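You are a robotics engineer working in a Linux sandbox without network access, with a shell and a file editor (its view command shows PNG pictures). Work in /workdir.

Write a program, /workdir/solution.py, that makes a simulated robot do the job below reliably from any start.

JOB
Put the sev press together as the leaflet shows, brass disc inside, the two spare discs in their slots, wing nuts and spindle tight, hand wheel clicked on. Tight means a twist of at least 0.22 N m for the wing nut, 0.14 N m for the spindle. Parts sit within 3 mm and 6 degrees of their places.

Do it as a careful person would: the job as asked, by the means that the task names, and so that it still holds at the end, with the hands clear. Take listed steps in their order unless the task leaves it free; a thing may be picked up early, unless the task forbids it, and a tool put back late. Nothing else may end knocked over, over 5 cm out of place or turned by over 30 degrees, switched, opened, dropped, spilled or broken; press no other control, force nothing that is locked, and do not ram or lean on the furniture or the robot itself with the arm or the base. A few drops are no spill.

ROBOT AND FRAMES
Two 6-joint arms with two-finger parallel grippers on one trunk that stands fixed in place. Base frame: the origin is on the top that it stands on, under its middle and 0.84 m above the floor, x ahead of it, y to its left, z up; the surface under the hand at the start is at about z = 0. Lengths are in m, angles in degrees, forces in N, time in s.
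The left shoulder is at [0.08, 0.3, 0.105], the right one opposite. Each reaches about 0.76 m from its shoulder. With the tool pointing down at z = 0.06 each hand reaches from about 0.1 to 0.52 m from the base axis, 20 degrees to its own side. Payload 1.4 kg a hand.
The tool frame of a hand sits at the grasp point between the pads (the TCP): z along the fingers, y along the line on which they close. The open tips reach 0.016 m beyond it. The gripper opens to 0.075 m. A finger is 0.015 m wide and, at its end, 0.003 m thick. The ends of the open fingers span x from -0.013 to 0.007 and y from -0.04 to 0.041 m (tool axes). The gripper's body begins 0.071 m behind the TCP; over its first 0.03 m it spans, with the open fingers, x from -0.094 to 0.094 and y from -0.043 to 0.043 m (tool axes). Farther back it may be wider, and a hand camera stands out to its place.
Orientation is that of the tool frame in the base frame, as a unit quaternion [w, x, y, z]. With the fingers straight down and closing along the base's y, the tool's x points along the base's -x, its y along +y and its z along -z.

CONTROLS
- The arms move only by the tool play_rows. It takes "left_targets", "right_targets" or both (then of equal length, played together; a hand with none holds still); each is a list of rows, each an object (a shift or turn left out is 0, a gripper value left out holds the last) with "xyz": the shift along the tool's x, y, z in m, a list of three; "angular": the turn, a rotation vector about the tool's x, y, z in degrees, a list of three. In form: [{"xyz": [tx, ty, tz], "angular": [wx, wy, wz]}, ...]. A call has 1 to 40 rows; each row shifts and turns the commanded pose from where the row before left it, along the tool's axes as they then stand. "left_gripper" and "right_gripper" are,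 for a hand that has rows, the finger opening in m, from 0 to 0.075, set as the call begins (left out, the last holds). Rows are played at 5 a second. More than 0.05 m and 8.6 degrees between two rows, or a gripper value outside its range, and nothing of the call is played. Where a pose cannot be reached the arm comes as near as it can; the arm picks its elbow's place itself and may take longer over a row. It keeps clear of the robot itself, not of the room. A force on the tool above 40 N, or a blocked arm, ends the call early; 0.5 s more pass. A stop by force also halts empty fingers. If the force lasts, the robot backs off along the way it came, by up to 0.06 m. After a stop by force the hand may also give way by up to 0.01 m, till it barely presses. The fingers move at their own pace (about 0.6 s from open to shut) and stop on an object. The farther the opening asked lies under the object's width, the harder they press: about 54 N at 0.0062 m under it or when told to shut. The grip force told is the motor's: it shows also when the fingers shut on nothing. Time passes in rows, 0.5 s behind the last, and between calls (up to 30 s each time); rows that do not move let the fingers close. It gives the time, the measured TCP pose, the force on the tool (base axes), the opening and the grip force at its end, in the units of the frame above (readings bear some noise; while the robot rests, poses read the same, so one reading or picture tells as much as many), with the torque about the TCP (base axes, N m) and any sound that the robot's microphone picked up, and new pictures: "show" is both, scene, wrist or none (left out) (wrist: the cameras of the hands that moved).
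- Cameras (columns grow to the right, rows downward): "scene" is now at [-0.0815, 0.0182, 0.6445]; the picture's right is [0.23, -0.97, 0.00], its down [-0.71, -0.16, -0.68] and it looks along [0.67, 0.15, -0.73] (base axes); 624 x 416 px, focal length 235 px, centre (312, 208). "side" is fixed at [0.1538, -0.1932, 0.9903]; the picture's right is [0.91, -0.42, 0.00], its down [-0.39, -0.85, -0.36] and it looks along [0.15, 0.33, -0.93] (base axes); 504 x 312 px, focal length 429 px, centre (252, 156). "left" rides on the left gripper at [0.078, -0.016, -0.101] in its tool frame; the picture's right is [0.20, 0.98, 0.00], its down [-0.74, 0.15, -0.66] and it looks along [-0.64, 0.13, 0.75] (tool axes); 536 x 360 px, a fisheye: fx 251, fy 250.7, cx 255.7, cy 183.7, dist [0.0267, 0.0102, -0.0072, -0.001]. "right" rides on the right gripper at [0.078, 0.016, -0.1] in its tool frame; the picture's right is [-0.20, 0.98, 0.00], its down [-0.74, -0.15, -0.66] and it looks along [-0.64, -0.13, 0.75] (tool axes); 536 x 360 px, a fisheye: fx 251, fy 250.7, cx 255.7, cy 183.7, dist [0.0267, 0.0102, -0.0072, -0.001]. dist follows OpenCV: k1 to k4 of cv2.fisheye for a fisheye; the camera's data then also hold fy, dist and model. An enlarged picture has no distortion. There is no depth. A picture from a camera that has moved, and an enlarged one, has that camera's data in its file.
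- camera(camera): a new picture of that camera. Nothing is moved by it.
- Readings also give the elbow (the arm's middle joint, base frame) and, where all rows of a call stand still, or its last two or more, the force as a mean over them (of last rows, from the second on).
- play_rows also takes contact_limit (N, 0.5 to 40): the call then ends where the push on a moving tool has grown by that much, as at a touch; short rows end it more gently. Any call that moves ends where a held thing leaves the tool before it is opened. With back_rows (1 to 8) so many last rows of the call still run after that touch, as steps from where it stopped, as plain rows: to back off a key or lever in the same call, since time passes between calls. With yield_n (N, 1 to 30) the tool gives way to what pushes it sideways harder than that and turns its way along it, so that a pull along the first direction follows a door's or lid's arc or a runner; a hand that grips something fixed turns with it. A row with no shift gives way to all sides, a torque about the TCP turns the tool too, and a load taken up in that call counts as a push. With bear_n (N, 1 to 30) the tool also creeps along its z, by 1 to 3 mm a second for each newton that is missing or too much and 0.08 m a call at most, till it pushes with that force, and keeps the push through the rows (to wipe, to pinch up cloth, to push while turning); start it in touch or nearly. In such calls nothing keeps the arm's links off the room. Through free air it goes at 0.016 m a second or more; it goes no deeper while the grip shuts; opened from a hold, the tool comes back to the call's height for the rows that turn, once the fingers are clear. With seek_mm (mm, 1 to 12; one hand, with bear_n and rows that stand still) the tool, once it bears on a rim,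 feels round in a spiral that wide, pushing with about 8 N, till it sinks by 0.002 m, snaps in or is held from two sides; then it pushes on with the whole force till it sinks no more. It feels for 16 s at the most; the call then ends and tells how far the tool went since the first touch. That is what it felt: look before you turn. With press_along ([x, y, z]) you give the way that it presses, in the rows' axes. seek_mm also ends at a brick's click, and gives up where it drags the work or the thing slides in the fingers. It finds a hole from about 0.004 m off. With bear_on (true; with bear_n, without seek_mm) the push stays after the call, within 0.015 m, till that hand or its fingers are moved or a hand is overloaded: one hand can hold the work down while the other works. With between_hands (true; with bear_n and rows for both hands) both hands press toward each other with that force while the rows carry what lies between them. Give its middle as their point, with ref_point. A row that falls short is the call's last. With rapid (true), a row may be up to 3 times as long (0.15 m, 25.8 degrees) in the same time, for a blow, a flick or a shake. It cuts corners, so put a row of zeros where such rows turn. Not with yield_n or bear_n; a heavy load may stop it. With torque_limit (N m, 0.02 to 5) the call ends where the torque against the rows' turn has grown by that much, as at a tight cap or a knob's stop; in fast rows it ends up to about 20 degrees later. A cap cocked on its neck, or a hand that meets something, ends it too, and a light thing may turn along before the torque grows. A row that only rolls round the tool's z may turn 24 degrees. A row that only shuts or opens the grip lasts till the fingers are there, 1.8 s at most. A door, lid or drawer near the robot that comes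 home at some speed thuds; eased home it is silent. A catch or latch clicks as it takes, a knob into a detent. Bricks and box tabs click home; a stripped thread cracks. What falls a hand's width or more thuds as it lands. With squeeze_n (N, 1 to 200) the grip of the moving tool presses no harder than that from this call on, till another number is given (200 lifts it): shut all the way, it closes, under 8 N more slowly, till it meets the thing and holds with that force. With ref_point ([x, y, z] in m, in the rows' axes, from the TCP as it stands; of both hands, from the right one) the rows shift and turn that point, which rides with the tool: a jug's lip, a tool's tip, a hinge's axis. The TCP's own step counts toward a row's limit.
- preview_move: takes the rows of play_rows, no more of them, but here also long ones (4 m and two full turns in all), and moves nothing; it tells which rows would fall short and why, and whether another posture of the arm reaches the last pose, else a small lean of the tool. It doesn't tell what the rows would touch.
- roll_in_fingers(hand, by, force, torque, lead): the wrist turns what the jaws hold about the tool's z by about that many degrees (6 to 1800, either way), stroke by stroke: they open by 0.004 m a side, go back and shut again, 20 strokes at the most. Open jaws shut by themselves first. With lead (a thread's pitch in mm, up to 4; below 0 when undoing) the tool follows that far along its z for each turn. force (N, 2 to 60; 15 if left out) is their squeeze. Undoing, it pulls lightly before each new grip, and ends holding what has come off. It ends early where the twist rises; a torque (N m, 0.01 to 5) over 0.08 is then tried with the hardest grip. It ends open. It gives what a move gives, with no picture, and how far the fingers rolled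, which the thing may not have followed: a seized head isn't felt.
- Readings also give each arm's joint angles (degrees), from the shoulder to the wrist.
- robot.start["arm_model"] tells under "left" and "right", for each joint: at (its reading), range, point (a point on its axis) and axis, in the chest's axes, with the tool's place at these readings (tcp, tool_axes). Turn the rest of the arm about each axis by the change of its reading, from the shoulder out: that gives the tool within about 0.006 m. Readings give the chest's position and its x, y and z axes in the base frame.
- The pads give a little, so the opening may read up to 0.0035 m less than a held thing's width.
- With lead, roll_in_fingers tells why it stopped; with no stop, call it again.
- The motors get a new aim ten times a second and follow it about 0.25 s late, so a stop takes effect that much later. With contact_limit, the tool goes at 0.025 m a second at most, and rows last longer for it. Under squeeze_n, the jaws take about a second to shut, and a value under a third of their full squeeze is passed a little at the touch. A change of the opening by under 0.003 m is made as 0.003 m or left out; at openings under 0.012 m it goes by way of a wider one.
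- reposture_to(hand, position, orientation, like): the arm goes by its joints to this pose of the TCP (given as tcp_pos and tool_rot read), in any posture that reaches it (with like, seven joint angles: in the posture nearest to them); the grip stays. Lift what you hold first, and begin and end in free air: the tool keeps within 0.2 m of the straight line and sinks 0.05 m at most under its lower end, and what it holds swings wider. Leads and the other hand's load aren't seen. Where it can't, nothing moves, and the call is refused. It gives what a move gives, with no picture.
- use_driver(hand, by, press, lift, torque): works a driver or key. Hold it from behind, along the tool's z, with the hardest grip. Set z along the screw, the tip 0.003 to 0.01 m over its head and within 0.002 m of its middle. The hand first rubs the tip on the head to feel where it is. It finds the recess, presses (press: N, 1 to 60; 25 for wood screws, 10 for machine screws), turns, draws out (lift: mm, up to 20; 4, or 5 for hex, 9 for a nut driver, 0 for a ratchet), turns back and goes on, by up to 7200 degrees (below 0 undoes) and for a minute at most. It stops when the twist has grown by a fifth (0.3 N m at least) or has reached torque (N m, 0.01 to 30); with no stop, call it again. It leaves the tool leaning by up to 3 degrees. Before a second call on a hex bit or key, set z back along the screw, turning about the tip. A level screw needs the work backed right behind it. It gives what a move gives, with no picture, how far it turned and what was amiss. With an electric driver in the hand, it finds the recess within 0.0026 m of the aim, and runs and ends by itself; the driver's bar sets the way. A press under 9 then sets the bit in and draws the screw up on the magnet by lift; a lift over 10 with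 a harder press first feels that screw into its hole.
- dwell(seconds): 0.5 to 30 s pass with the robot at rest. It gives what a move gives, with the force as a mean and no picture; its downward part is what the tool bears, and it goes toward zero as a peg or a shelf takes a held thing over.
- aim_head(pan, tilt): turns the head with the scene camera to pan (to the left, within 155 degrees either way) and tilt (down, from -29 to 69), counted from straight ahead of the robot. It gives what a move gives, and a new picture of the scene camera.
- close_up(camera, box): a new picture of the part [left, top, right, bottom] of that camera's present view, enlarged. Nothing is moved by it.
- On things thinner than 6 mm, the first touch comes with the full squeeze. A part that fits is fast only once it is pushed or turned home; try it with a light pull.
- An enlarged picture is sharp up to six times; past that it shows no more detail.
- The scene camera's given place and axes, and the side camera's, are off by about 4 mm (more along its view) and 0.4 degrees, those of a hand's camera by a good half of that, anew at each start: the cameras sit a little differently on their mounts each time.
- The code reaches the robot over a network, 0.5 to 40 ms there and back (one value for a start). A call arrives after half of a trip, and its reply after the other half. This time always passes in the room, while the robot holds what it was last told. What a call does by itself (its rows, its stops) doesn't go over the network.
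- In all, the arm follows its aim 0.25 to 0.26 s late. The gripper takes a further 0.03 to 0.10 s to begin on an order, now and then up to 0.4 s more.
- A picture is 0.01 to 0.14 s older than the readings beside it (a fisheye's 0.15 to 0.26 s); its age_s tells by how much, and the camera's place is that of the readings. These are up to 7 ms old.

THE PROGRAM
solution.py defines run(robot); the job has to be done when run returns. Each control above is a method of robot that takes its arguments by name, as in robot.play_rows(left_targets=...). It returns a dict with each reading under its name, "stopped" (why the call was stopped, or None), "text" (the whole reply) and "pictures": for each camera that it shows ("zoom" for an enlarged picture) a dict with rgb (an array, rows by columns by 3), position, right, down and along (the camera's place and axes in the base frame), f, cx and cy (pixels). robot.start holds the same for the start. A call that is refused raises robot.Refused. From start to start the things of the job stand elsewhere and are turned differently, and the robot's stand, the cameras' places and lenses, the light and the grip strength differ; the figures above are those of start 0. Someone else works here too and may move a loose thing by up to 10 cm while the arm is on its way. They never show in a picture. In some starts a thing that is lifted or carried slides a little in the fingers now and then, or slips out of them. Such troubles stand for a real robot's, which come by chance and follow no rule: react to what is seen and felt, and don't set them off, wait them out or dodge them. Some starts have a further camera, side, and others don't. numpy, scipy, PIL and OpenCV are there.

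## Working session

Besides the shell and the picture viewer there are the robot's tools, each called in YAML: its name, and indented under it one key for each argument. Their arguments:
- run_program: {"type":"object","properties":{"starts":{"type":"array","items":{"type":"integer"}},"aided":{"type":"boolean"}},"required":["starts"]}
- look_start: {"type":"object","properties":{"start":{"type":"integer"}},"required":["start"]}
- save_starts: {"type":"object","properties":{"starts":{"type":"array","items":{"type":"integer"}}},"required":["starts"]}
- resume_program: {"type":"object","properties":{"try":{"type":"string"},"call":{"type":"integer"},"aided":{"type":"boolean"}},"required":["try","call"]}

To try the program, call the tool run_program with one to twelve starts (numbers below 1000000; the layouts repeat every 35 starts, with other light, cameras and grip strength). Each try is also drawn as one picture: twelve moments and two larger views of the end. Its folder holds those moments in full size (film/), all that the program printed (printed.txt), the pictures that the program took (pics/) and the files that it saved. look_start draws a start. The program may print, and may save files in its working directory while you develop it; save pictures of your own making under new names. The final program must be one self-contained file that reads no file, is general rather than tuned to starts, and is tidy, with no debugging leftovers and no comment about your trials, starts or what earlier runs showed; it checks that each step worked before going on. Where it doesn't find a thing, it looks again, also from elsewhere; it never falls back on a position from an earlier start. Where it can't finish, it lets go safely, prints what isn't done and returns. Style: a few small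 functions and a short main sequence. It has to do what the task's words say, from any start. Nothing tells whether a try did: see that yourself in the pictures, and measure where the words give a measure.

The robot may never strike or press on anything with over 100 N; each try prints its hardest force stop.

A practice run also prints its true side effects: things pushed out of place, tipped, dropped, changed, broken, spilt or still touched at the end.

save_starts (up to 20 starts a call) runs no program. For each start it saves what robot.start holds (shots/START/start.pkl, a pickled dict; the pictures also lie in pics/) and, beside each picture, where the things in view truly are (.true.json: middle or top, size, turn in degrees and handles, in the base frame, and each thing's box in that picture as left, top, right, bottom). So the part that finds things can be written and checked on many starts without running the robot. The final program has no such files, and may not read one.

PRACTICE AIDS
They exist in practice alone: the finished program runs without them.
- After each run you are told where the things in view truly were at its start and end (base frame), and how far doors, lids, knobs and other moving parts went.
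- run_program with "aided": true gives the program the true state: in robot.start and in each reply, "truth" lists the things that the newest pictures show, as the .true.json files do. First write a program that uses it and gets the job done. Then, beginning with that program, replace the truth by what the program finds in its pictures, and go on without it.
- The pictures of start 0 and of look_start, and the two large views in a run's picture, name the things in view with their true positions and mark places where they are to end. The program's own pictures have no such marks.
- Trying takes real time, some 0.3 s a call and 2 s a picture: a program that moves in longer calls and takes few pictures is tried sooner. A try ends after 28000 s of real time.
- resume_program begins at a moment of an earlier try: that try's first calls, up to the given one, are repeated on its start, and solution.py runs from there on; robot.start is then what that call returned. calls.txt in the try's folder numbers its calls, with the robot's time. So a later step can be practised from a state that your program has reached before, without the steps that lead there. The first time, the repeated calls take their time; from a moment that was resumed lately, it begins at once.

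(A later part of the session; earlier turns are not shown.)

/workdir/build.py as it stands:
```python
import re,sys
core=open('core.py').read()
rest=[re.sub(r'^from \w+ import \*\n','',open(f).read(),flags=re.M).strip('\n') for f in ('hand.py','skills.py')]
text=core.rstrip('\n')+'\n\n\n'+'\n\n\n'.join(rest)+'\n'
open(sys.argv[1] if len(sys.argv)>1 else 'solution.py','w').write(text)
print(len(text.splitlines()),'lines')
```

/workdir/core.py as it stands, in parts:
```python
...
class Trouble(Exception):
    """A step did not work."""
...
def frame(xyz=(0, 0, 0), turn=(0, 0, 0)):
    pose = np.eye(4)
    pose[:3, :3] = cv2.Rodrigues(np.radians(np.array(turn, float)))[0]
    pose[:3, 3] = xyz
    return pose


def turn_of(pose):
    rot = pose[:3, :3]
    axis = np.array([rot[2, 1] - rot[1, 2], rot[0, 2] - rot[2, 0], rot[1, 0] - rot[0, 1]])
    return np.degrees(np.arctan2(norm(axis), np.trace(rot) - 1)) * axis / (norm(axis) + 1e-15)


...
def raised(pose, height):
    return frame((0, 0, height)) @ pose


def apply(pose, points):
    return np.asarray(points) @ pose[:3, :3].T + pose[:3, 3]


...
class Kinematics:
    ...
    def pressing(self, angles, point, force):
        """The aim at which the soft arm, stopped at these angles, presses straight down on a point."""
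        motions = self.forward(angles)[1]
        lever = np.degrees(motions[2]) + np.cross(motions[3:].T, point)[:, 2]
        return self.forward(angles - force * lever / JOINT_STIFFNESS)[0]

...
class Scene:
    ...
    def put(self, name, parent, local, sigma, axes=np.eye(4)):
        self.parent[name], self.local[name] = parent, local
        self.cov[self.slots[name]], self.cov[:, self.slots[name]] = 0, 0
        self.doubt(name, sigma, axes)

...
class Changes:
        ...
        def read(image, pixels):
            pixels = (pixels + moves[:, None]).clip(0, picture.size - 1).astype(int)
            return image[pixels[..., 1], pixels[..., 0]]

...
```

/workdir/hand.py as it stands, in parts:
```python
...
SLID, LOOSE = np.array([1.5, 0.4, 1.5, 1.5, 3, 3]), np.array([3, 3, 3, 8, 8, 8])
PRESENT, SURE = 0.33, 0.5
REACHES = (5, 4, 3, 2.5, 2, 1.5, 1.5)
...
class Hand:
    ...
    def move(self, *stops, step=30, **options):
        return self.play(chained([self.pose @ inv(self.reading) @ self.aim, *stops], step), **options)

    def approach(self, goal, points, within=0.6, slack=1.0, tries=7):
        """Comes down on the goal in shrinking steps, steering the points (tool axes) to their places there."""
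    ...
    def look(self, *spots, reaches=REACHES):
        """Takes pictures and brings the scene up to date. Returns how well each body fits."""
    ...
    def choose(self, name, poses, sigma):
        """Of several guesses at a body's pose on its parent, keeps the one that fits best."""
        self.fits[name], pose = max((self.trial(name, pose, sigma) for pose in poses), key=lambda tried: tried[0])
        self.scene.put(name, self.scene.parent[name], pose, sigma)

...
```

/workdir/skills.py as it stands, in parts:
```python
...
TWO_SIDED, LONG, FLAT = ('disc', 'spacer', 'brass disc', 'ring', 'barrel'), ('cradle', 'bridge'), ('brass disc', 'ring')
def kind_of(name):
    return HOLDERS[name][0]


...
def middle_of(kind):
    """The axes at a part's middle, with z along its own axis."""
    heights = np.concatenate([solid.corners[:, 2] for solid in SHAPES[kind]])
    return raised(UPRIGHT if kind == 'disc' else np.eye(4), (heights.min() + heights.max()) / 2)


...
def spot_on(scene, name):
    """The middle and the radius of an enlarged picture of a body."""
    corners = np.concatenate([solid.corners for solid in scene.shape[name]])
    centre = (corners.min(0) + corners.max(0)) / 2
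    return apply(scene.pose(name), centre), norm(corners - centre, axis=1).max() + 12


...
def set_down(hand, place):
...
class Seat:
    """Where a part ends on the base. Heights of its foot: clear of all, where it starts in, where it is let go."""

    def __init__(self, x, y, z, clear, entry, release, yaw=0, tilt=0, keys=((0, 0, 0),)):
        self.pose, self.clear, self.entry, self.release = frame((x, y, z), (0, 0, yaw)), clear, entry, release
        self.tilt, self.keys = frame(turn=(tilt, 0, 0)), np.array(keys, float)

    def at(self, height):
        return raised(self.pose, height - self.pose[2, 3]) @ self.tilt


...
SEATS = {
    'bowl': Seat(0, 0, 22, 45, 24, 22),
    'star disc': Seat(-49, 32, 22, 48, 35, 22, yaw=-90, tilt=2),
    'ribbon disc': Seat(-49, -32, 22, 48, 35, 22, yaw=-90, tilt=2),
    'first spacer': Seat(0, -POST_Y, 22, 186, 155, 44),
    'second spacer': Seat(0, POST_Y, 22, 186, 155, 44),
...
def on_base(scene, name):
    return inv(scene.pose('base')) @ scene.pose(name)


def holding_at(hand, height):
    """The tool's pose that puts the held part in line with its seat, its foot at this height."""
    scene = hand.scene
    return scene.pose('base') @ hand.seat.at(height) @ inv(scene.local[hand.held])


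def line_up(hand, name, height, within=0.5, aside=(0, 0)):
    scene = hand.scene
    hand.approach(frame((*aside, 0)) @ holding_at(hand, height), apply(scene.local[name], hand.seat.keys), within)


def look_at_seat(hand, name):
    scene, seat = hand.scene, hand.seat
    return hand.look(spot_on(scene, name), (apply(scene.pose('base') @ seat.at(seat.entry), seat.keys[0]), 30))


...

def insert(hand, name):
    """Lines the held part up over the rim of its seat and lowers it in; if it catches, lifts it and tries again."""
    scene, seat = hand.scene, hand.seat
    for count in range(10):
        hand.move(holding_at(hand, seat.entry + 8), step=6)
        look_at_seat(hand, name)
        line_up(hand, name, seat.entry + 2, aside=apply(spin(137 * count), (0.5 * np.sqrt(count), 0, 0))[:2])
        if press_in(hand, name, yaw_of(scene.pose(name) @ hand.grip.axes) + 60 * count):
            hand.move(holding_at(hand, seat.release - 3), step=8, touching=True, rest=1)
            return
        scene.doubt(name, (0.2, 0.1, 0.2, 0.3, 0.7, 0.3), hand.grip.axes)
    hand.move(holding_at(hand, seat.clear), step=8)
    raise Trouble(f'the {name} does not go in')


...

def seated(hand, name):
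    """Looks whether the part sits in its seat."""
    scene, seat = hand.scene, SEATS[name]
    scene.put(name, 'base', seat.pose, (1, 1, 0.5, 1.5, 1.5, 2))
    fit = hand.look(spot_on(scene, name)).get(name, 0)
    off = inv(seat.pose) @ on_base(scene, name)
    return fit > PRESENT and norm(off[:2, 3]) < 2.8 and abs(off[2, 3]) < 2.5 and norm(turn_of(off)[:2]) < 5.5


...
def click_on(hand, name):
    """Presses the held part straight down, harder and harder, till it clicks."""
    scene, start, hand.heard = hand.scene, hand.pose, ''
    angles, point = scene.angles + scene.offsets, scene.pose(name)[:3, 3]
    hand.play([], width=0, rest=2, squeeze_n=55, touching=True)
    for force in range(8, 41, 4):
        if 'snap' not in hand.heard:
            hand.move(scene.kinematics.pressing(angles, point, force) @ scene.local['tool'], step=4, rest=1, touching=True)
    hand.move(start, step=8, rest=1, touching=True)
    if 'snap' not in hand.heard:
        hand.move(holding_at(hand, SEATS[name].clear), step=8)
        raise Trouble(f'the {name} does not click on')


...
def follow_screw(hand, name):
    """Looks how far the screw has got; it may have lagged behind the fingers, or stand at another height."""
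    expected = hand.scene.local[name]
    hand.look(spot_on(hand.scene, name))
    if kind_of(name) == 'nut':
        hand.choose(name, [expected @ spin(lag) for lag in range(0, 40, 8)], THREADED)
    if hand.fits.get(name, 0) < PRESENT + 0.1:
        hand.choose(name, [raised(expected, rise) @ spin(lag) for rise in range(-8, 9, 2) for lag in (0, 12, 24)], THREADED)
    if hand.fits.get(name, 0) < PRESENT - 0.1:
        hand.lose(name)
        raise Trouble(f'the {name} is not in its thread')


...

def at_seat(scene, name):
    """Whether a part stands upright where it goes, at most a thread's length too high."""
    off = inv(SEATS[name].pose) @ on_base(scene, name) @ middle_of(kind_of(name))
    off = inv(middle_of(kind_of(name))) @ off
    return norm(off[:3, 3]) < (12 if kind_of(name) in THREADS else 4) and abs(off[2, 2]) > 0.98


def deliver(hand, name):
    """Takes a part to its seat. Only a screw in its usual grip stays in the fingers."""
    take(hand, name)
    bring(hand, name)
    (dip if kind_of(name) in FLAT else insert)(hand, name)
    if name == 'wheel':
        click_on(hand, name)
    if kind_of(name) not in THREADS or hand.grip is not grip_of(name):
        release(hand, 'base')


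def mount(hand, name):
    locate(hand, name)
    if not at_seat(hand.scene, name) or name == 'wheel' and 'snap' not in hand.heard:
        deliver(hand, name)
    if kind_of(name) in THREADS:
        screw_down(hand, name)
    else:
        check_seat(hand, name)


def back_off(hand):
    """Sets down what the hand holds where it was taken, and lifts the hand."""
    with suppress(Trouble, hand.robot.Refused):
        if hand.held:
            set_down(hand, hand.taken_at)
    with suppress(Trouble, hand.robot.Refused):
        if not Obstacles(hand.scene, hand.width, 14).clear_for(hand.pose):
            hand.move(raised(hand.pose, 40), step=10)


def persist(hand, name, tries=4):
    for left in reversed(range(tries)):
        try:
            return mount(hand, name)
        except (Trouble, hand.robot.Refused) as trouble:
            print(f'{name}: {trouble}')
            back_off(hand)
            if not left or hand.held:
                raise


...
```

```bash
cd /workdir; python - <<'E'
import re
s=open('skills.py').read()
def rep(a,b,n=1):
    global s
    assert s.count(a)==n,(a,s.count(a))
    s=s.replace(a,b)
rep('''    """Where a part ends on the base. Heights of its foot: clear of all, where it starts in, where it is let go."""

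    def __init__(self, x, y, z, clear, entry, release, yaw=0, tilt=0, keys=((0, 0, 0),)):
        self.pose, self.clear, self.entry, self.release = frame((x, y, z), (0, 0, yaw)), clear, entry, release
        self.tilt, self.keys = frame(turn=(tilt, 0, 0)), np.array(keys, float)
''','''    """Where a part ends on the base. Heights of its foot: clear of all, where it starts in, where it is let go.

    A part that would tip in its seat is nudged against the wall toward which it leans.
    """

    def __init__(self, x, y, z, clear, entry, release, yaw=0, tilt=0, keys=((0, 0, 0),), nudge=(0, 0)):
        self.pose, self.clear, self.entry, self.release = frame((x, y, z), (0, 0, yaw)), clear, entry, release
        self.tilt, self.keys, self.nudge = frame(turn=(tilt, 0, 0)), np.array(keys, float), nudge
''')
rep("yaw=-90, tilt=2),","yaw=-90, tilt=1.5, nudge=(-3.5, 0)),",2)
rep('''def holding_at(hand, height):
    """The tool's pose that puts the held part in line with its seat, its foot at this height."""
    scene = hand.scene
    return scene.pose('base') @ hand.seat.at(height) @ inv(scene.local[hand.held])


def line_up(hand, name, height, within=0.5, aside=(0, 0)):
    scene = hand.scene
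    hand.approach(frame((*aside, 0)) @ holding_at(hand, height), apply(scene.local[name], hand.seat.keys), within)


def look_at_seat(hand, name):
    scene, seat = hand.scene, hand.seat
    return hand.look(spot_on(scene, name), (apply(scene.pose('base') @ seat.at(seat.entry), seat.keys[0]), 30))
''','''def holding_at(hand, height, aside=(0, 0)):
    """The tool's pose that puts the held part in line with its seat, its foot at this height."""
    scene = hand.scene
    return scene.pose('base') @ frame((*aside, 0)) @ hand.seat.at(height) @ inv(scene.local[hand.held])


def line_up(hand, name, height, within=0.5, aside=(0, 0)):
    hand.approach(holding_at(hand, height, aside), apply(hand.scene.local[name], hand.seat.keys), within)


def look_at_seat(hand, name, least_fit=0):
    """Looks at the held part and the rim of its seat. A part that has moved far in the fingers has to be taken anew."""
    scene, seat, spot = hand.scene, hand.seat, frame(hand.grip.spot)
    fits = hand.look(spot_on(scene, name), (apply(scene.pose('base') @ seat.at(seat.entry), seat.keys[0]), 30))
    moved = inv(scene.local[name] @ hand.grip.tool @ spot) @ spot
    if fits.get(name, 0) < least_fit or norm(moved[:3, 3]) > 10 or norm(turn_of(moved)) > 15:
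        raise Trouble('it has moved in the fingers')
''')
rep('''def insert(hand, name):''','''def lower(hand, name):
    """Lowers a part that has started in, a second time more firmly. Whether it has gone all the way."""
    seat = hand.seat
    for beyond in (3, 12):
        hand.move(holding_at(hand, seat.release - beyond, seat.nudge), step=8, touching=True, rest=1)
        if on_base(hand.scene, name)[2, 3] < seat.release + 3:
            return True
    return False


def insert(hand, name):''')
rep('''        look_at_seat(hand, name)
        line_up(hand, name, seat.entry + 2''','''        look_at_seat(hand, name, FAIR)
        line_up(hand, name, seat.entry + 2''')
rep('''60 * count):
            hand.move(holding_at(hand, seat.release - 3), step=8, touching=True, rest=1)
            return
''','''60 * count) and lower(hand, name):
            return
''')
rep('''    hand.move(holding_at(hand, seat.clear), step=8)
    raise Trouble(f'the {name} does not go in')''','''    raise Trouble(f'the {name} does not go in')''')
rep('''    look_at_seat(hand, name)
    line_up(hand, name, seat.release, aside''','''    look_at_seat(hand, name, FAIR)
    line_up(hand, name, seat.release, aside''')
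rep('''def seated(hand, name):
    """Looks whether the part sits in its seat."""
    scene, seat = hand.scene, SEATS[name]
    scene.put(name, 'base', seat.pose, (1, 1, 0.5, 1.5, 1.5, 2))
    fit = hand.look(spot_on(scene, name)).get(name, 0)
    off = inv(seat.pose) @ on_base(scene, name)
    return fit > PRESENT and norm(off[:2, 3]) < 2.8 and abs(off[2, 3]) < 2.5 and norm(turn_of(off)[:2]) < 5.5
''','''def at_seat(scene, name, slack=1):
    """Whether the scene has the part at its seat, within so many times the job's tolerances."""
    middle = middle_of(kind_of(name))
    off = inv(SEATS[name].pose @ middle) @ on_base(scene, name) @ middle
    return norm(off[:3, 3]) < 2.8 * slack and abs(off[2, 2]) > np.cos(np.radians(5.5 * slack))


def seated(hand, name):
    """Looks whether the part sits in its seat. The edges of the flat parts show only faintly in the cup."""
    scene, pose, sigma = hand.scene, SEATS[name].pose, (1, 1, 0.5, 1.5, 1.5, 2)
    scene.put(name, 'base', pose, sigma)
    if hand.look(spot_on(scene, name)).get(name, 0) < SURE and kind_of(name) == 'disc':
        hand.choose(name, [pose @ frame(turn=(lean, 0, 0)) for lean in range(-12, 13, 4)], sigma)
    return hand.fits.get(name, 0) > (PRESENT if kind_of(name) in FLAT else SURE) and at_seat(scene, name)
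''')
rep('''        if 'snap' not in hand.heard:
            hand.move(scene.kinematics.pressing(angles, point, force) @ scene.local['tool'], step=4, rest=1, touching=True)
    hand.move(start, step=8, rest=1, touching=True)
    if 'snap' not in hand.heard:
        hand.move(holding_at(hand, SEATS[name].clear), step=8)
        raise''','''        aim = scene.kinematics.pressing(angles, point, force) @ scene.local['tool']
        if hand.move(aim, step=4, rest=1, touching=True) or 'snap' in hand.heard or hand.pose[2, 3] < start[2, 3] - 10:
            break
    hand.move(start, step=8, rest=1, touching=True)
    if 'snap' not in hand.heard:
        raise''')
rep("< PRESENT + 0.1:","< FAIR:")
i=s.index('def at_seat(scene, name):'); j=s.index('def deliver(')
s=s[:i]+'''# These parts stay where they are once they are roughly in: screws start too high, the others can't be taken out again.
SLACK = {'nut': 4, 'spindle': 4, 'piston': 2, 'brass disc': 2, 'ring': 2}


'''+s[j:]
rep("if not at_seat(hand.scene, name) or name","if not at_seat(hand.scene, name, SLACK.get(kind_of(name), 1)) or name")
rep('''        if hand.held:
            set_down(hand, hand.taken_at)
''','''        if hand.held:
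            lift_off(hand)
            set_down(hand, hand.taken_at)
''')
rep('''def back_off(hand):''','''def lift_off(hand):
    """Draws the held part straight up out of its seat, if it is in there."""
    scene, seat = hand.scene, hand.seat
    if seat and norm((on_base(scene, hand.held) - seat.pose)[:2, 3]) < 15:
        hand.move(raised(hand.pose, max(seat.clear - on_base(scene, hand.held)[2, 3], 1)), step=8)


def back_off(hand):''')
rep("def persist(hand, name, tries=4)","def persist(hand, name, tries=5)")
open('skills.py','w').write(s)
s=open('hand.py').read()
rep("PRESENT, SURE = 0.33, 0.5","PRESENT, FAIR, SURE = 0.33, 0.42, 0.5")
open('hand.py','w').write(s)
E
python -c "import skills"
```

```text
(no output)
```

```bash
cd /workdir; sed -i "s/'brass disc': 2, 'ring': 2}/'brass disc': 2, 'ring': 2, 'wheel': 2}/" skills.py; grep -n "SLACK" skills.py; cat solution.py; python build.py tmp/sol_test.py; python -m pyflakes tmp/sol_test.py 2>/dev/null | head; cat drops2.py
```

```text
599:SLACK = {'nut': 4, 'spindle': 4, 'piston': 2, 'brass disc': 2, 'ring': 2, 'wheel': 2}
615:    if not at_seat(hand.scene, name, SLACK.get(kind_of(name), 1)) or name == 'wheel' and 'snap' not in hand.heard:
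import sys; sys.path.insert(0,'/workdir')
def run(robot):
    import dbg; dbg.go(robot)
1542 lines
# practice only: let parts go on the way, and let the program recover
import dbg
from dbg import *
class Dropper(Proxy):
    armed=None
    def play_rows(s,**a):
        f=Proxy.__getattr__(s,'play_rows'); who=[sys._getframe(k).f_code.co_name for k in range(1,6)]
        if not(s.armed and 'bring' in who and 'travel' in who): return f(**a)
        h,R=s.armed; s.armed=None; rows=a['left_targets']; k=int(R.integers(1,len(rows)))
        f(left_targets=rows[:k]); f(left_targets=rows[k:k+1]+[{}]*2,left_gripper=min(h.width+12,75)/1000)
        r=dict(f(left_targets=[{}]*3,left_gripper=0.0)); r['stopped']='the held thing left the tool'; print(f'DROP {h.held} row {k}/{len(rows)}'); return r
_find=K.find_lost; _grasp=K.grasp; _twist=K.twist
def find_lost(h,name):
    t=time.process_time()
    try: _find(h,name)
    finally: P=h.scene.local[name]; print(f' found {fmt((P@middle_of(kind_of(name)))[:3,3],0)} tilt {np.degrees(np.arccos((P@middle_of(kind_of(name)))[2,2])):.0f} #{h.robot.n} L{N[0]} {time.process_time()-t:.0f}s')
def grasp(h,name,g,same,seat=None):
    if g is not grip_of(name): print(f" spare lean {np.degrees(np.arctan2(*((inv(g.axes)@g.tool)[[0,2],2]*(1,-1)))):.0f} w{g.width}",seat and seat.release)
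    _grasp(h,name,g,same,seat)
class Enough(Exception): pass
def twist(h,name,*a):
    twist.n[name]=twist.n.get(name,0)+1
    if twist.n[name]>2: _twist(h,name,*a); h.play([],width=46,rest=3); h.move(raised(h.pose,30)); raise Enough
    return _twist(h,name,*a)
twist.n={}
def go(robot,plan,FROM=None,FIRST='bowl'):
    install(); K.find_lost=find_lost; K.grasp=grasp; K.twist=twist
    seed=int(os.getcwd().split('start')[-1]); R=np.random.default_rng(seed); names=plan(seed) if callable(plan) else plan
    if FROM: h=restore(robot,f'/workdir/runs/{FROM}/ck_{FIRST}.pkl'); h.robot=Dropper(robot,h.robot.n)
    else: h=Hand(Dropper(robot)); find_kit(h); gauge_camera(h); survey(h)
    L=list(SEATS)
    for name in L[L.index(FIRST):max(map(L.index,names))+1]:
        if name in L[:3] and name not in names: continue
        h.robot.armed=(h,R) if name in names else None
        try: persist(h,name); name in names and print('OK',name)
        except Enough: name in names and print('OK',name)
        except Trouble as t:
            print('FAILED',name)
            if name not in L[:3] or h.held: return
```

run_program:
  starts: [38,39,40,41,42,43,44,45,46,47]

```text
start 38: the program ran to its end; ended at 1200 s after 962 calls; force stops 0; side effects: none; picture: runs/039_start38/film.png
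truly, at the start (base frame, m): press base middle [0.35, 0.063, 0.092], turned -89.0 degrees; catch bowl middle [0.231, 0.355, 0.021], turned -89.0 degrees; black spacer middle [0.316, 0.362, 0.033], turned -89.0 degrees; black spacer middle [0.317, 0.307, 0.033], turned -89.0 degrees; disc cradle middle [0.467, 0.301, 0.026], turned -89.0 degrees; brass sev disc middle [0.388, 0.369, 0.018], turned -89.0 degrees; steel star disc middle [0.397, 0.199, 0.033], turned -179.0 degrees; copper ribbon disc middle [0.396, 0.239, 0.033], turned -179.0 degrees; red sealing ring middle [0.389, 0.299, 0.018], turned -89.0 degrees; brass barrel middle [0.233, 0.255, 0.043], turned -89.0 degrees; piston middle [0.228, 0.178, 0.035], turned -89.0 degrees; top bridge middle [0.473, 0.071, 0.025], turned -89.0 degrees; wing nut middle [0.232, 0.035, 0.018], turned 1.0 degrees; wing nut middle [0.233, -0.015, 0.018], turned 1.0 degrees; spindle middle [0.319, 0.247, 0.039], turned -89.0 degrees; black hand wheel middle [0.23, 0.102, 0.02], turned -89.0 degrees
truly, at the end (base frame, m): press base middle [0.349, 0.062, 0.092], turned -89.0 degrees; catch bowl middle [0.359, 0.061, 0.035], turned 131.0 degrees; black spacer middle [0.356, 0.124, 0.047], turned -116.0 degrees; black spacer middle [0.359, -0.001, 0.047], turned -119.0 degrees; disc cradle middle [0.358, 0.061, 0.081], turned -89.0 degrees; brass sev disc middle [0.358, 0.062, 0.079], turned 101.0 degrees; steel star disc middle [0.308, 0.092, 0.048], turned 91.0 degrees; copper ribbon disc middle [0.309, 0.027, 0.047], turned 91.0 degrees; red sealing ring middle [0.357, 0.062, 0.083], turned -88.0 degrees; brass barrel middle [0.357, 0.061, 0.119], turned -128.0 degrees; piston middle [0.357, 0.062, 0.108], turned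 -158.0 degrees; top bridge middle [0.357, 0.061, 0.164], turned -89.0 degrees; wing nut middle [0.356, 0.124, 0.173], turned -22.0 degrees; wing nut middle [0.358, 0.0, 0.173], turned -40.0 degrees; spindle middle [0.357, 0.061, 0.173], turned -90.0 degrees; black hand wheel middle [0.357, 0.061, 0.203], turned -133.0 degrees
The press is put together.

start 39: the program ran to its end; ended at 1181 s after 987 calls; force stops 0; side effects: none; picture: runs/039_start39/film.png
truly, at the start (base frame, m): press base middle [0.368, 0.077, 0.092], turned -84.0 degrees; catch bowl middle [0.228, 0.36, 0.021], turned -84.0 degrees; black spacer middle [0.312, 0.373, 0.033], turned -84.0 degrees; black spacer middle [0.317, 0.318, 0.033], turned -84.0 degrees; disc cradle middle [0.467, 0.323, 0.026], turned -84.0 degrees; brass sev disc middle [0.383, 0.385, 0.018], turned -84.0 degrees; steel star disc middle [0.405, 0.216, 0.033], turned -174.0 degrees; copper ribbon disc middle [0.401, 0.256, 0.033], turned -174.0 degrees; red sealing ring middle [0.39, 0.315, 0.018], turned -84.0 degrees; brass barrel middle [0.238, 0.26, 0.043], turned -84.0 degrees; piston middle [0.238, 0.183, 0.035], turned -84.0 degrees; top bridge middle [0.49, 0.094, 0.025], turned -84.0 degrees; wing nut middle [0.252, 0.041, 0.018], turned 6.0 degrees; wing nut middle [0.257, -0.009, 0.018], turned 6.0 degrees; spindle middle [0.323, 0.259, 0.039], turned -84.0 degrees; black hand wheel middle [0.246, 0.107, 0.02], turned -84.0 degrees
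truly, at the end (base frame, m): press base middle [0.368, 0.076, 0.092], turned -85.0 degrees; catch bowl middle [0.376, 0.077, 0.035], turned 136.0 degrees; black spacer middle [0.369, 0.139, 0.047], turned -119.0 degrees; black spacer middle [0.382, 0.015, 0.047], turned -104.0 degrees; disc cradle middle [0.376, 0.077, 0.081], turned -85.0 degrees; brass sev disc middle [0.376, 0.078, 0.079], turned 104.0 degrees; steel star disc middle [0.324, 0.104, 0.048], turned 95.0 degrees; copper ribbon disc middle [0.33, 0.042, 0.047], turned -85.0 degrees; red sealing ring middle [0.376, 0.078, 0.083], turned -82.0 degrees; brass barrel middle [0.376, 0.078, 0.119], turned -114.0 degrees; piston middle [0.376, 0.078, 0.108], turned -115.0 degrees; top bridge middle [0.375, 0.076, 0.164], turned -85.0 degrees; wing nut middle [0.37, 0.139, 0.173], turned -19.0 degrees; wing nut middle [0.381, 0.015, 0.173], turned -32.0 degrees; spindle middle [0.375, 0.076, 0.173], turned -85.0 degrees; black hand wheel middle [0.375, 0.076, 0.203], turned -130.0 degrees
The press is put together.

start 40: the program ran to its end; ended at 1157 s after 941 calls; force stops 0; side effects: none; picture: runs/039_start40/film.png
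truly, at the start (base frame, m): press base middle [0.351, 0.071, 0.092], turned -83.0 degrees; catch bowl middle [0.203, 0.349, 0.021], turned -83.0 degrees; black spacer middle [0.287, 0.365, 0.033], turned -83.0 degrees; black spacer middle [0.294, 0.31, 0.033], turned -83.0 degrees; disc cradle middle [0.444, 0.319, 0.026], turned -83.0 degrees; brass sev disc middle [0.358, 0.379, 0.018], turned -83.0 degrees; steel star disc middle [0.384, 0.211, 0.033], turned -173.0 degrees; copper ribbon disc middle [0.379, 0.251, 0.033], turned -173.0 degrees; red sealing ring middle [0.366, 0.31, 0.018], turned -83.0 degrees; brass barrel middle [0.216, 0.25, 0.043], turned -83.0 degrees; piston middle [0.218, 0.173, 0.035], turned -83.0 degrees; top bridge middle [0.473, 0.091, 0.025], turned -83.0 degrees; wing nut middle [0.237, 0.031, 0.018], turned 7.0 degrees; wing nut middle [0.243, -0.019, 0.018], turned 7.0 degrees; spindle middle [0.301, 0.251, 0.039], turned -83.0 degrees; black hand wheel middle [0.228, 0.097, 0.02], turned -83.0 degrees
truly, at the end (base frame, m): press base middle [0.351, 0.07, 0.092], turned -83.0 degrees; catch bowl middle [0.359, 0.071, 0.035], turned 137.0 degrees; black spacer middle [0.352, 0.132, 0.047], turned -101.0 degrees; black spacer middle [0.365, 0.009, 0.047], turned -126.0 degrees; disc cradle middle [0.359, 0.07, 0.081], turned -83.0 degrees; brass sev disc middle [0.359, 0.07, 0.079], turned 107.0 degrees; steel star disc middle [0.306, 0.096, 0.048], turned 96.0 degrees; copper ribbon disc middle [0.314, 0.035, 0.048], turned 97.0 degrees; red sealing ring middle [0.359, 0.07, 0.083], turned -81.0 degrees; brass barrel middle [0.358, 0.071, 0.119], turned -113.0 degrees; piston middle [0.359, 0.07, 0.108], turned -132.0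 degrees; top bridge middle [0.359, 0.07, 0.164], turned -83.0 degrees; wing nut middle [0.351, 0.132, 0.173], turned -13.0 degrees; wing nut middle [0.366, 0.009, 0.173], turned -29.0 degrees; spindle middle [0.359, 0.07, 0.173], turned -83.0 degrees; black hand wheel middle [0.359, 0.07, 0.203], turned -128.0 degrees
The press is put together.

start 41: the program ran to its end; ended at 1243 s after 1022 calls; force stops 0; side effects: none; picture: runs/039_start41/film.png
truly, at the start (base frame, m): press base middle [0.362, 0.165, 0.092], turned -90.0 degrees; catch bowl middle [0.249, 0.46, 0.021], turned -90.0 degrees; black spacer middle [0.333, 0.465, 0.033], turned -90.0 degrees; black spacer middle [0.334, 0.41, 0.033], turned -90.0 degrees; disc cradle middle [0.484, 0.401, 0.026], turned -90.0 degrees; brass sev disc middle [0.405, 0.471, 0.018], turned -90.0 degrees; steel star disc middle [0.411, 0.301, 0.033], turned -180.0 degrees; copper ribbon disc middle [0.411, 0.341, 0.033], turned -180.0 degrees; red sealing ring middle [0.406, 0.401, 0.018], turned -90.0 degrees; brass barrel middle [0.249, 0.36, 0.043], turned -90.0 degrees; piston middle [0.243, 0.283, 0.035], turned -90.0 degrees; top bridge middle [0.485, 0.171, 0.025], turned -90.0 degrees; wing nut middle [0.243, 0.14, 0.018], turned 0.0 degrees; wing nut middle [0.244, 0.09, 0.018], turned 0.0 degrees; spindle middle [0.334, 0.35, 0.039], turned -90.0 degrees; black hand wheel middle [0.243, 0.207, 0.02], turned -90.0 degrees
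truly, at the end (base frame, m): press base middle [0.362, 0.164, 0.092], turned -90.0 degrees; catch bowl middle [0.37, 0.166, 0.035], turned 129.0 degrees; black spacer middle [0.371, 0.226, 0.047], turned -136.0 degrees; black spacer middle [0.37, 0.102, 0.047], turned -120.0 degrees; disc cradle middle [0.37, 0.164, 0.081], turned -90.0 degrees; brass sev disc middle [0.37, 0.164, 0.079], turned 97.0 degrees; steel star disc middle [0.321, 0.195, 0.048], turned 89.0 degrees; copper ribbon disc middle [0.319, 0.131, 0.047], turned 27.0 degrees; brass barrel middle [0.37, 0.164, 0.119], turned -131.0 degrees; piston middle [0.371, 0.164, 0.108], turned -152.0 degrees; top bridge middle [0.371, 0.164, 0.164], turned -90.0 degrees; wing nut middle [0.37, 0.226, 0.173], turned -21.0 degrees; wing nut middle [0.37, 0.102, 0.173], turned -46.0 degrees; spindle middle [0.371, 0.164, 0.173], turned -90.0 degrees; black hand wheel middle [0.371, 0.164, 0.203], turned -135.0 degrees; steel cashew bowl middle [0.27, -0.355, 0.02], turned -90.0 degrees
second spacer: it has slipped from the fingers
The press is put together.

start 42: the program ran to its end; ended at 1248 s after 1047 calls; force stops 0; side effects: none; picture: runs/039_start42/film.png
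truly, at the start (base frame, m): press base middle [0.36, 0.12, 0.092], turned -85.0 degrees; catch bowl middle [0.222, 0.403, 0.021], turned -85.0 degrees; black spacer middle [0.306, 0.416, 0.033], turned -85.0 degrees; black spacer middle [0.311, 0.361, 0.033], turned -85.0 degrees; disc cradle middle [0.461, 0.365, 0.026], turned -85.0 degrees; brass sev disc middle [0.377, 0.428, 0.018], turned -85.0 degrees; steel star disc middle [0.398, 0.259, 0.033], turned -175.0 degrees; copper ribbon disc middle [0.394, 0.299, 0.033], turned -175.0 degrees; red sealing ring middle [0.384, 0.358, 0.018], turned -85.0 degrees; brass barrel middle [0.231, 0.304, 0.043], turned -85.0 degrees; piston middle [0.231, 0.227, 0.035], turned -85.0 degrees; top bridge middle [0.482, 0.136, 0.025], turned -85.0 degrees; wing nut middle [0.244, 0.084, 0.018], turned 5.0 degrees; wing nut middle [0.249, 0.034, 0.018], turned 5.0 degrees; spindle middle [0.317, 0.302, 0.039], turned -85.0 degrees; black hand wheel middle [0.238, 0.151, 0.02], turned -85.0 degrees
truly, at the end (base frame, m): press base middle [0.359, 0.117, 0.092], turned -87.0 degrees; catch bowl middle [0.366, 0.119, 0.035], turned 133.0 degrees; black spacer middle [0.363, 0.18, 0.047], turned -130.0 degrees; black spacer middle [0.371, 0.056, 0.047], turned -107.0 degrees; disc cradle middle [0.367, 0.118, 0.081], turned -87.0 degrees; brass sev disc middle [0.367, 0.119, 0.079], turned 91.0 degrees; steel star disc middle [0.316, 0.148, 0.048], turned -88.0 degrees; copper ribbon disc middle [0.319, 0.084, 0.048], turned 93.0 degrees; red sealing ring middle [0.367, 0.119, 0.083], turned -97.0 degrees; brass barrel middle [0.367, 0.119, 0.119], turned -132.0 degrees; piston middle [0.367, 0.118, 0.108], turned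 -120.0 degrees; top bridge middle [0.367, 0.117, 0.164], turned -87.0 degrees; wing nut middle [0.363, 0.179, 0.173], turned -24.0 degrees; wing nut middle [0.37, 0.056, 0.173], turned -34.0 degrees; spindle middle [0.367, 0.117, 0.173], turned -86.0 degrees; black hand wheel middle [0.367, 0.117, 0.203], turned -132.0 degrees
STOP 775 stopped in row 8 (left hand): the held thing left the tool; the commanded pose is now the 
STOP 788 stopped in row 3 (left hand): the held thing left the tool; the commanded pose is now the 
STOP 797 stopped in row 3 (left hand): the held thing left the tool; the commanded pose is now the 
The press is put together.

start 43: the program ran to its end; ended at 1152 s after 931 calls; force stops 0; side effects: none; picture: runs/039_start43/film.png
truly, at the start (base frame, m): press base middle [0.346, 0.085, 0.092], turned -93.0 degrees; catch bowl middle [0.25, 0.386, 0.021], turned -93.0 degrees; black spacer middle [0.335, 0.386, 0.033], turned -93.0 degrees; black spacer middle [0.332, 0.331, 0.033], turned -93.0 degrees; disc cradle middle [0.482, 0.313, 0.026], turned -93.0 degrees; brass sev disc middle [0.408, 0.387, 0.018], turned -93.0 degrees; steel star disc middle [0.403, 0.217, 0.033], turned 177.0 degrees; copper ribbon disc middle [0.405, 0.257, 0.033], turned 177.0 degrees; red sealing ring middle [0.404, 0.317, 0.018], turned -93.0 degrees; brass barrel middle [0.245, 0.286, 0.043], turned -93.0 degrees; piston middle [0.234, 0.21, 0.035], turned -93.0 degrees; top bridge middle [0.469, 0.084, 0.025], turned -93.0 degrees; wing nut middle [0.226, 0.067, 0.018], turned -3.0 degrees; wing nut middle [0.223, 0.017, 0.018], turned -3.0 degrees; spindle middle [0.329, 0.271, 0.039], turned -93.0 degrees; black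 hand wheel middle [0.23, 0.134, 0.02], turned -93.0 degrees
truly, at the end (base frame, m): press base middle [0.346, 0.084, 0.092], turned -94.0 degrees; catch bowl middle [0.355, 0.083, 0.035], turned 127.0 degrees; black spacer middle [0.358, 0.146, 0.047], turned 167.0 degrees; black spacer middle [0.35, 0.021, 0.047], turned -124.0 degrees; disc cradle middle [0.354, 0.084, 0.081], turned -93.0 degrees; brass sev disc middle [0.354, 0.084, 0.079], turned 97.0 degrees; steel star disc middle [0.307, 0.119, 0.048], turned 86.0 degrees; copper ribbon disc middle [0.303, 0.057, 0.048], turned 87.0 degrees; red sealing ring middle [0.354, 0.084, 0.083], turned -94.0 degrees; brass barrel middle [0.353, 0.084, 0.119], turned -143.0 degrees; piston middle [0.354, 0.083, 0.108], turned -172.0 degrees; top bridge middle [0.353, 0.083, 0.164], turned -93.0 degrees; wing nut middle [0.357, 0.146, 0.173], turned -27.0 degrees; wing nut middle [0.35, 0.022, 0.173], turned -42.0 degrees; spindle middle [0.353, 0.083, 0.173], turned -94.0 degrees; black hand wheel middle [0.353, 0.083, 0.203], turned -138.0 degrees
The press is put together.

start 44: the program ran to its end; ended at 1214 s after 989 calls; force stops 0; side effects: none; picture: runs/039_start44/film.png
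truly, at the start (base frame, m): press base middle [0.345, 0.062, 0.092], turned -87.0 degrees; catch bowl middle [0.216, 0.35, 0.021], turned -87.0 degrees; black spacer middle [0.3, 0.36, 0.033], turned -87.0 degrees; black spacer middle [0.303, 0.305, 0.033], turned -87.0 degrees; disc cradle middle [0.454, 0.304, 0.026], turned -87.0 degrees; brass sev disc middle [0.372, 0.369, 0.018], turned -87.0 degrees; steel star disc middle [0.387, 0.2, 0.033], turned -177.0 degrees; copper ribbon disc middle [0.384, 0.24, 0.033], turned -177.0 degrees; red sealing ring middle [0.376, 0.3, 0.018], turned -87.0 degrees; brass barrel middle [0.221, 0.25, 0.043], turned -87.0 degrees; piston middle [0.219, 0.173, 0.035], turned -87.0 degrees; top bridge middle [0.467, 0.074, 0.025], turned -87.0 degrees; wing nut middle [0.227, 0.03, 0.018], turned 3.0 degrees; wing nut middle [0.23, -0.02, 0.018], turned 3.0 degrees; spindle middle [0.307, 0.245, 0.039], turned -87.0 degrees; black hand wheel middle [0.223, 0.097, 0.02], turned -87.0 degrees
truly, at the end (base frame, m): press base middle [0.344, 0.062, 0.092], turned -87.0 degrees; catch bowl middle [0.354, 0.062, 0.035], turned 132.0 degrees; black spacer middle [0.349, 0.123, 0.047], turned -117.0 degrees; black spacer middle [0.355, -0.001, 0.047], turned -118.0 degrees; disc cradle middle [0.353, 0.062, 0.081], turned -87.0 degrees; brass sev disc middle [0.353, 0.062, 0.079], turned 101.0 degrees; steel star disc middle [0.302, 0.093, 0.048], turned -87.0 degrees; copper ribbon disc middle [0.305, 0.026, 0.048], turned 92.0 degrees; red sealing ring middle [0.353, 0.062, 0.083], turned -87.0 degrees; brass barrel middle [0.353, 0.062, 0.119], turned -127.0 degrees; piston middle [0.353, 0.063, 0.108], turned -154.0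 degrees; top bridge middle [0.353, 0.063, 0.164], turned -87.0 degrees; wing nut middle [0.349, 0.124, 0.173], turned -23.0 degrees; wing nut middle [0.356, 0.0, 0.173], turned -39.0 degrees; spindle middle [0.353, 0.063, 0.173], turned -87.0 degrees; black hand wheel middle [0.353, 0.063, 0.203], turned -132.0 degrees
second spacer: no free way
The press is put together.

start 45: the program ran to its end; ended at 1177 s after 928 calls; force stops 0; side effects: none; picture: runs/039_start45/film.png
truly, at the start (base frame, m): press base middle [0.337, 0.177, 0.092], turned -96.0 degrees; catch bowl middle [0.258, 0.483, 0.021], turned -96.0 degrees; black spacer middle [0.343, 0.478, 0.033], turned -96.0 degrees; black spacer middle [0.337, 0.424, 0.033], turned -96.0 degrees; disc cradle middle [0.485, 0.397, 0.026], turned -96.0 degrees; brass sev disc middle [0.415, 0.476, 0.018], turned -96.0 degrees; steel star disc middle [0.401, 0.306, 0.033], turned 174.0 degrees; copper ribbon disc middle [0.406, 0.346, 0.033], turned 174.0 degrees; red sealing ring middle [0.407, 0.406, 0.018], turned -96.0 degrees; brass barrel middle [0.247, 0.383, 0.043], turned -96.0 degrees; piston middle [0.232, 0.308, 0.035], turned -96.0 degrees; top bridge middle [0.46, 0.169, 0.025], turned -96.0 degrees; wing nut middle [0.216, 0.165, 0.018], turned -6.0 degrees; wing nut middle [0.211, 0.116, 0.018], turned -6.0 degrees; spindle middle [0.33, 0.364, 0.039], turned -96.0 degrees; black hand wheel middle [0.223, 0.232, 0.02], turned -96.0 degrees
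truly, at the end (base frame, m): press base middle [0.336, 0.176, 0.092], turned -97.0 degrees; catch bowl middle [0.345, 0.174, 0.035], turned 122.0 degrees; black spacer middle [0.351, 0.236, 0.047], turned 162.0 degrees; black spacer middle [0.338, 0.113, 0.047], turned -137.0 degrees; disc cradle middle [0.345, 0.175, 0.081], turned -97.0 degrees; brass sev disc middle [0.344, 0.175, 0.079], turned 93.0 degrees; steel star disc middle [0.299, 0.211, 0.048], turned 83.0 degrees; copper ribbon disc middle [0.292, 0.148, 0.048], turned 83.0 degrees; red sealing ring middle [0.345, 0.176, 0.083], turned -97.0 degrees; brass barrel middle [0.345, 0.176, 0.119], turned -146.0 degrees; piston middle [0.345, 0.176, 0.108], turned -176.0 degrees; top bridge middle [0.344, 0.175, 0.164], turned -97.0 degrees; wing nut middle [0.352, 0.237, 0.173], turned -34.0 degrees; wing nut middle [0.337, 0.113, 0.173], turned -52.0 degrees; spindle middle [0.344, 0.175, 0.173], turned -127.0 degrees; black hand wheel middle [0.344, 0.175, 0.203], turned -142.0 degrees
The press is put together.

start 46: the program ran to its end; ended at 1157 s after 942 calls; force stops 0; side effects: none; picture: runs/039_start46/film.png
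truly, at the start (base frame, m): press base middle [0.354, 0.124, 0.092], turned -88.0 degrees; catch bowl middle [0.23, 0.414, 0.021], turned -88.0 degrees; black spacer middle [0.314, 0.423, 0.033], turned -88.0 degrees; black spacer middle [0.317, 0.368, 0.033], turned -88.0 degrees; disc cradle middle [0.467, 0.364, 0.026], turned -88.0 degrees; brass sev disc middle [0.386, 0.431, 0.018], turned -88.0 degrees; steel star disc middle [0.398, 0.261, 0.033], turned -178.0 degrees; copper ribbon disc middle [0.396, 0.301, 0.033], turned -178.0 degrees; red sealing ring middle [0.389, 0.361, 0.018], turned -88.0 degrees; brass barrel middle [0.234, 0.314, 0.043], turned -88.0 degrees; piston middle [0.23, 0.237, 0.035], turned -88.0 degrees; top bridge middle [0.476, 0.134, 0.025], turned -88.0 degrees; wing nut middle [0.236, 0.094, 0.018], turned 2.0 degrees; wing nut middle [0.238, 0.044, 0.018], turned 2.0 degrees; spindle middle [0.319, 0.308, 0.039], turned -88.0 degrees; black hand wheel middle [0.233, 0.161, 0.02], turned -88.0 degrees
truly, at the end (base frame, m): press base middle [0.353, 0.123, 0.092], turned -88.0 degrees; catch bowl middle [0.361, 0.124, 0.035], turned 132.0 degrees; black spacer middle [0.359, 0.186, 0.047], turned -134.0 degrees; black spacer middle [0.363, 0.061, 0.047], turned -118.0 degrees; disc cradle middle [0.361, 0.124, 0.081], turned -88.0 degrees; brass sev disc middle [0.362, 0.124, 0.079], turned 100.0 degrees; steel star disc middle [0.311, 0.152, 0.048], turned 91.0 degrees; copper ribbon disc middle [0.314, 0.088, 0.048], turned 92.0 degrees; red sealing ring middle [0.362, 0.124, 0.083], turned -86.0 degrees; brass barrel middle [0.361, 0.123, 0.119], turned -98.0 degrees; piston middle [0.361, 0.124, 0.108], turned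 -129.0 degrees; top bridge middle [0.361, 0.124, 0.164], turned -88.0 degrees; wing nut middle [0.359, 0.185, 0.173], turned -25.0 degrees; wing nut middle [0.363, 0.061, 0.173], turned -41.0 degrees; spindle middle [0.361, 0.124, 0.173], turned -88.0 degrees; black hand wheel middle [0.361, 0.124, 0.203], turned -133.0 degrees
The press is put together.

start 47: the program ran to its end; ended at 1162 s after 959 calls; force stops 0; side effects: none; picture: runs/039_start47/film.png
truly, at the start (base frame, m): press base middle [0.365, 0.19, 0.092], turned -90.0 degrees; catch bowl middle [0.255, 0.486, 0.021], turned -90.0 degrees; black spacer middle [0.34, 0.49, 0.033], turned -90.0 degrees; black spacer middle [0.339, 0.435, 0.033], turned -90.0 degrees; disc cradle middle [0.489, 0.424, 0.026], turned -90.0 degrees; brass sev disc middle [0.412, 0.494, 0.018], turned -90.0 degrees; steel star disc middle [0.416, 0.324, 0.033], turned 180.0 degrees; copper ribbon disc middle [0.416, 0.364, 0.033], turned 180.0 degrees; red sealing ring middle [0.411, 0.424, 0.018], turned -90.0 degrees; brass barrel middle [0.254, 0.386, 0.043], turned -90.0 degrees; piston middle [0.247, 0.309, 0.035], turned -90.0 degrees; top bridge middle [0.488, 0.194, 0.025], turned -90.0 degrees; wing nut middle [0.246, 0.166, 0.018], turned 0.0 degrees; wing nut middle [0.245, 0.116, 0.018], turned 0.0 degrees; spindle middle [0.339, 0.375, 0.039], turned -90.0 degrees; black hand wheel middle [0.246, 0.233, 0.02], turned -90.0 degrees
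truly, at the end (base frame, m): press base middle [0.364, 0.188, 0.092], turned -91.0 degrees; catch bowl middle [0.373, 0.189, 0.035], turned 130.0 degrees; black spacer middle [0.374, 0.25, 0.047], turned 169.0 degrees; black spacer middle [0.371, 0.126, 0.047], turned -120.0 degrees; disc cradle middle [0.372, 0.188, 0.081], turned -91.0 degrees; brass sev disc middle [0.372, 0.188, 0.079], turned 99.0 degrees; steel star disc middle [0.324, 0.22, 0.048], turned 89.0 degrees; copper ribbon disc middle [0.323, 0.156, 0.048], turned 89.0 degrees; red sealing ring middle [0.372, 0.189, 0.083], turned -90.0 degrees; brass barrel middle [0.371, 0.187, 0.119], turned -131.0 degrees; piston middle [0.372, 0.189, 0.108], turned -159.0 degrees; top bridge middle [0.373, 0.189, 0.164], turned -91.0 degrees; wing nut middle [0.373, 0.25, 0.173], turned -26.0 degrees; wing nut middle [0.371, 0.126, 0.173], turned -44.0 degrees; spindle middle [0.373, 0.189, 0.173], turned -91.0 degrees; black hand wheel middle [0.373, 0.189, 0.203], turned -136.0 degrees
The press is put together.
```

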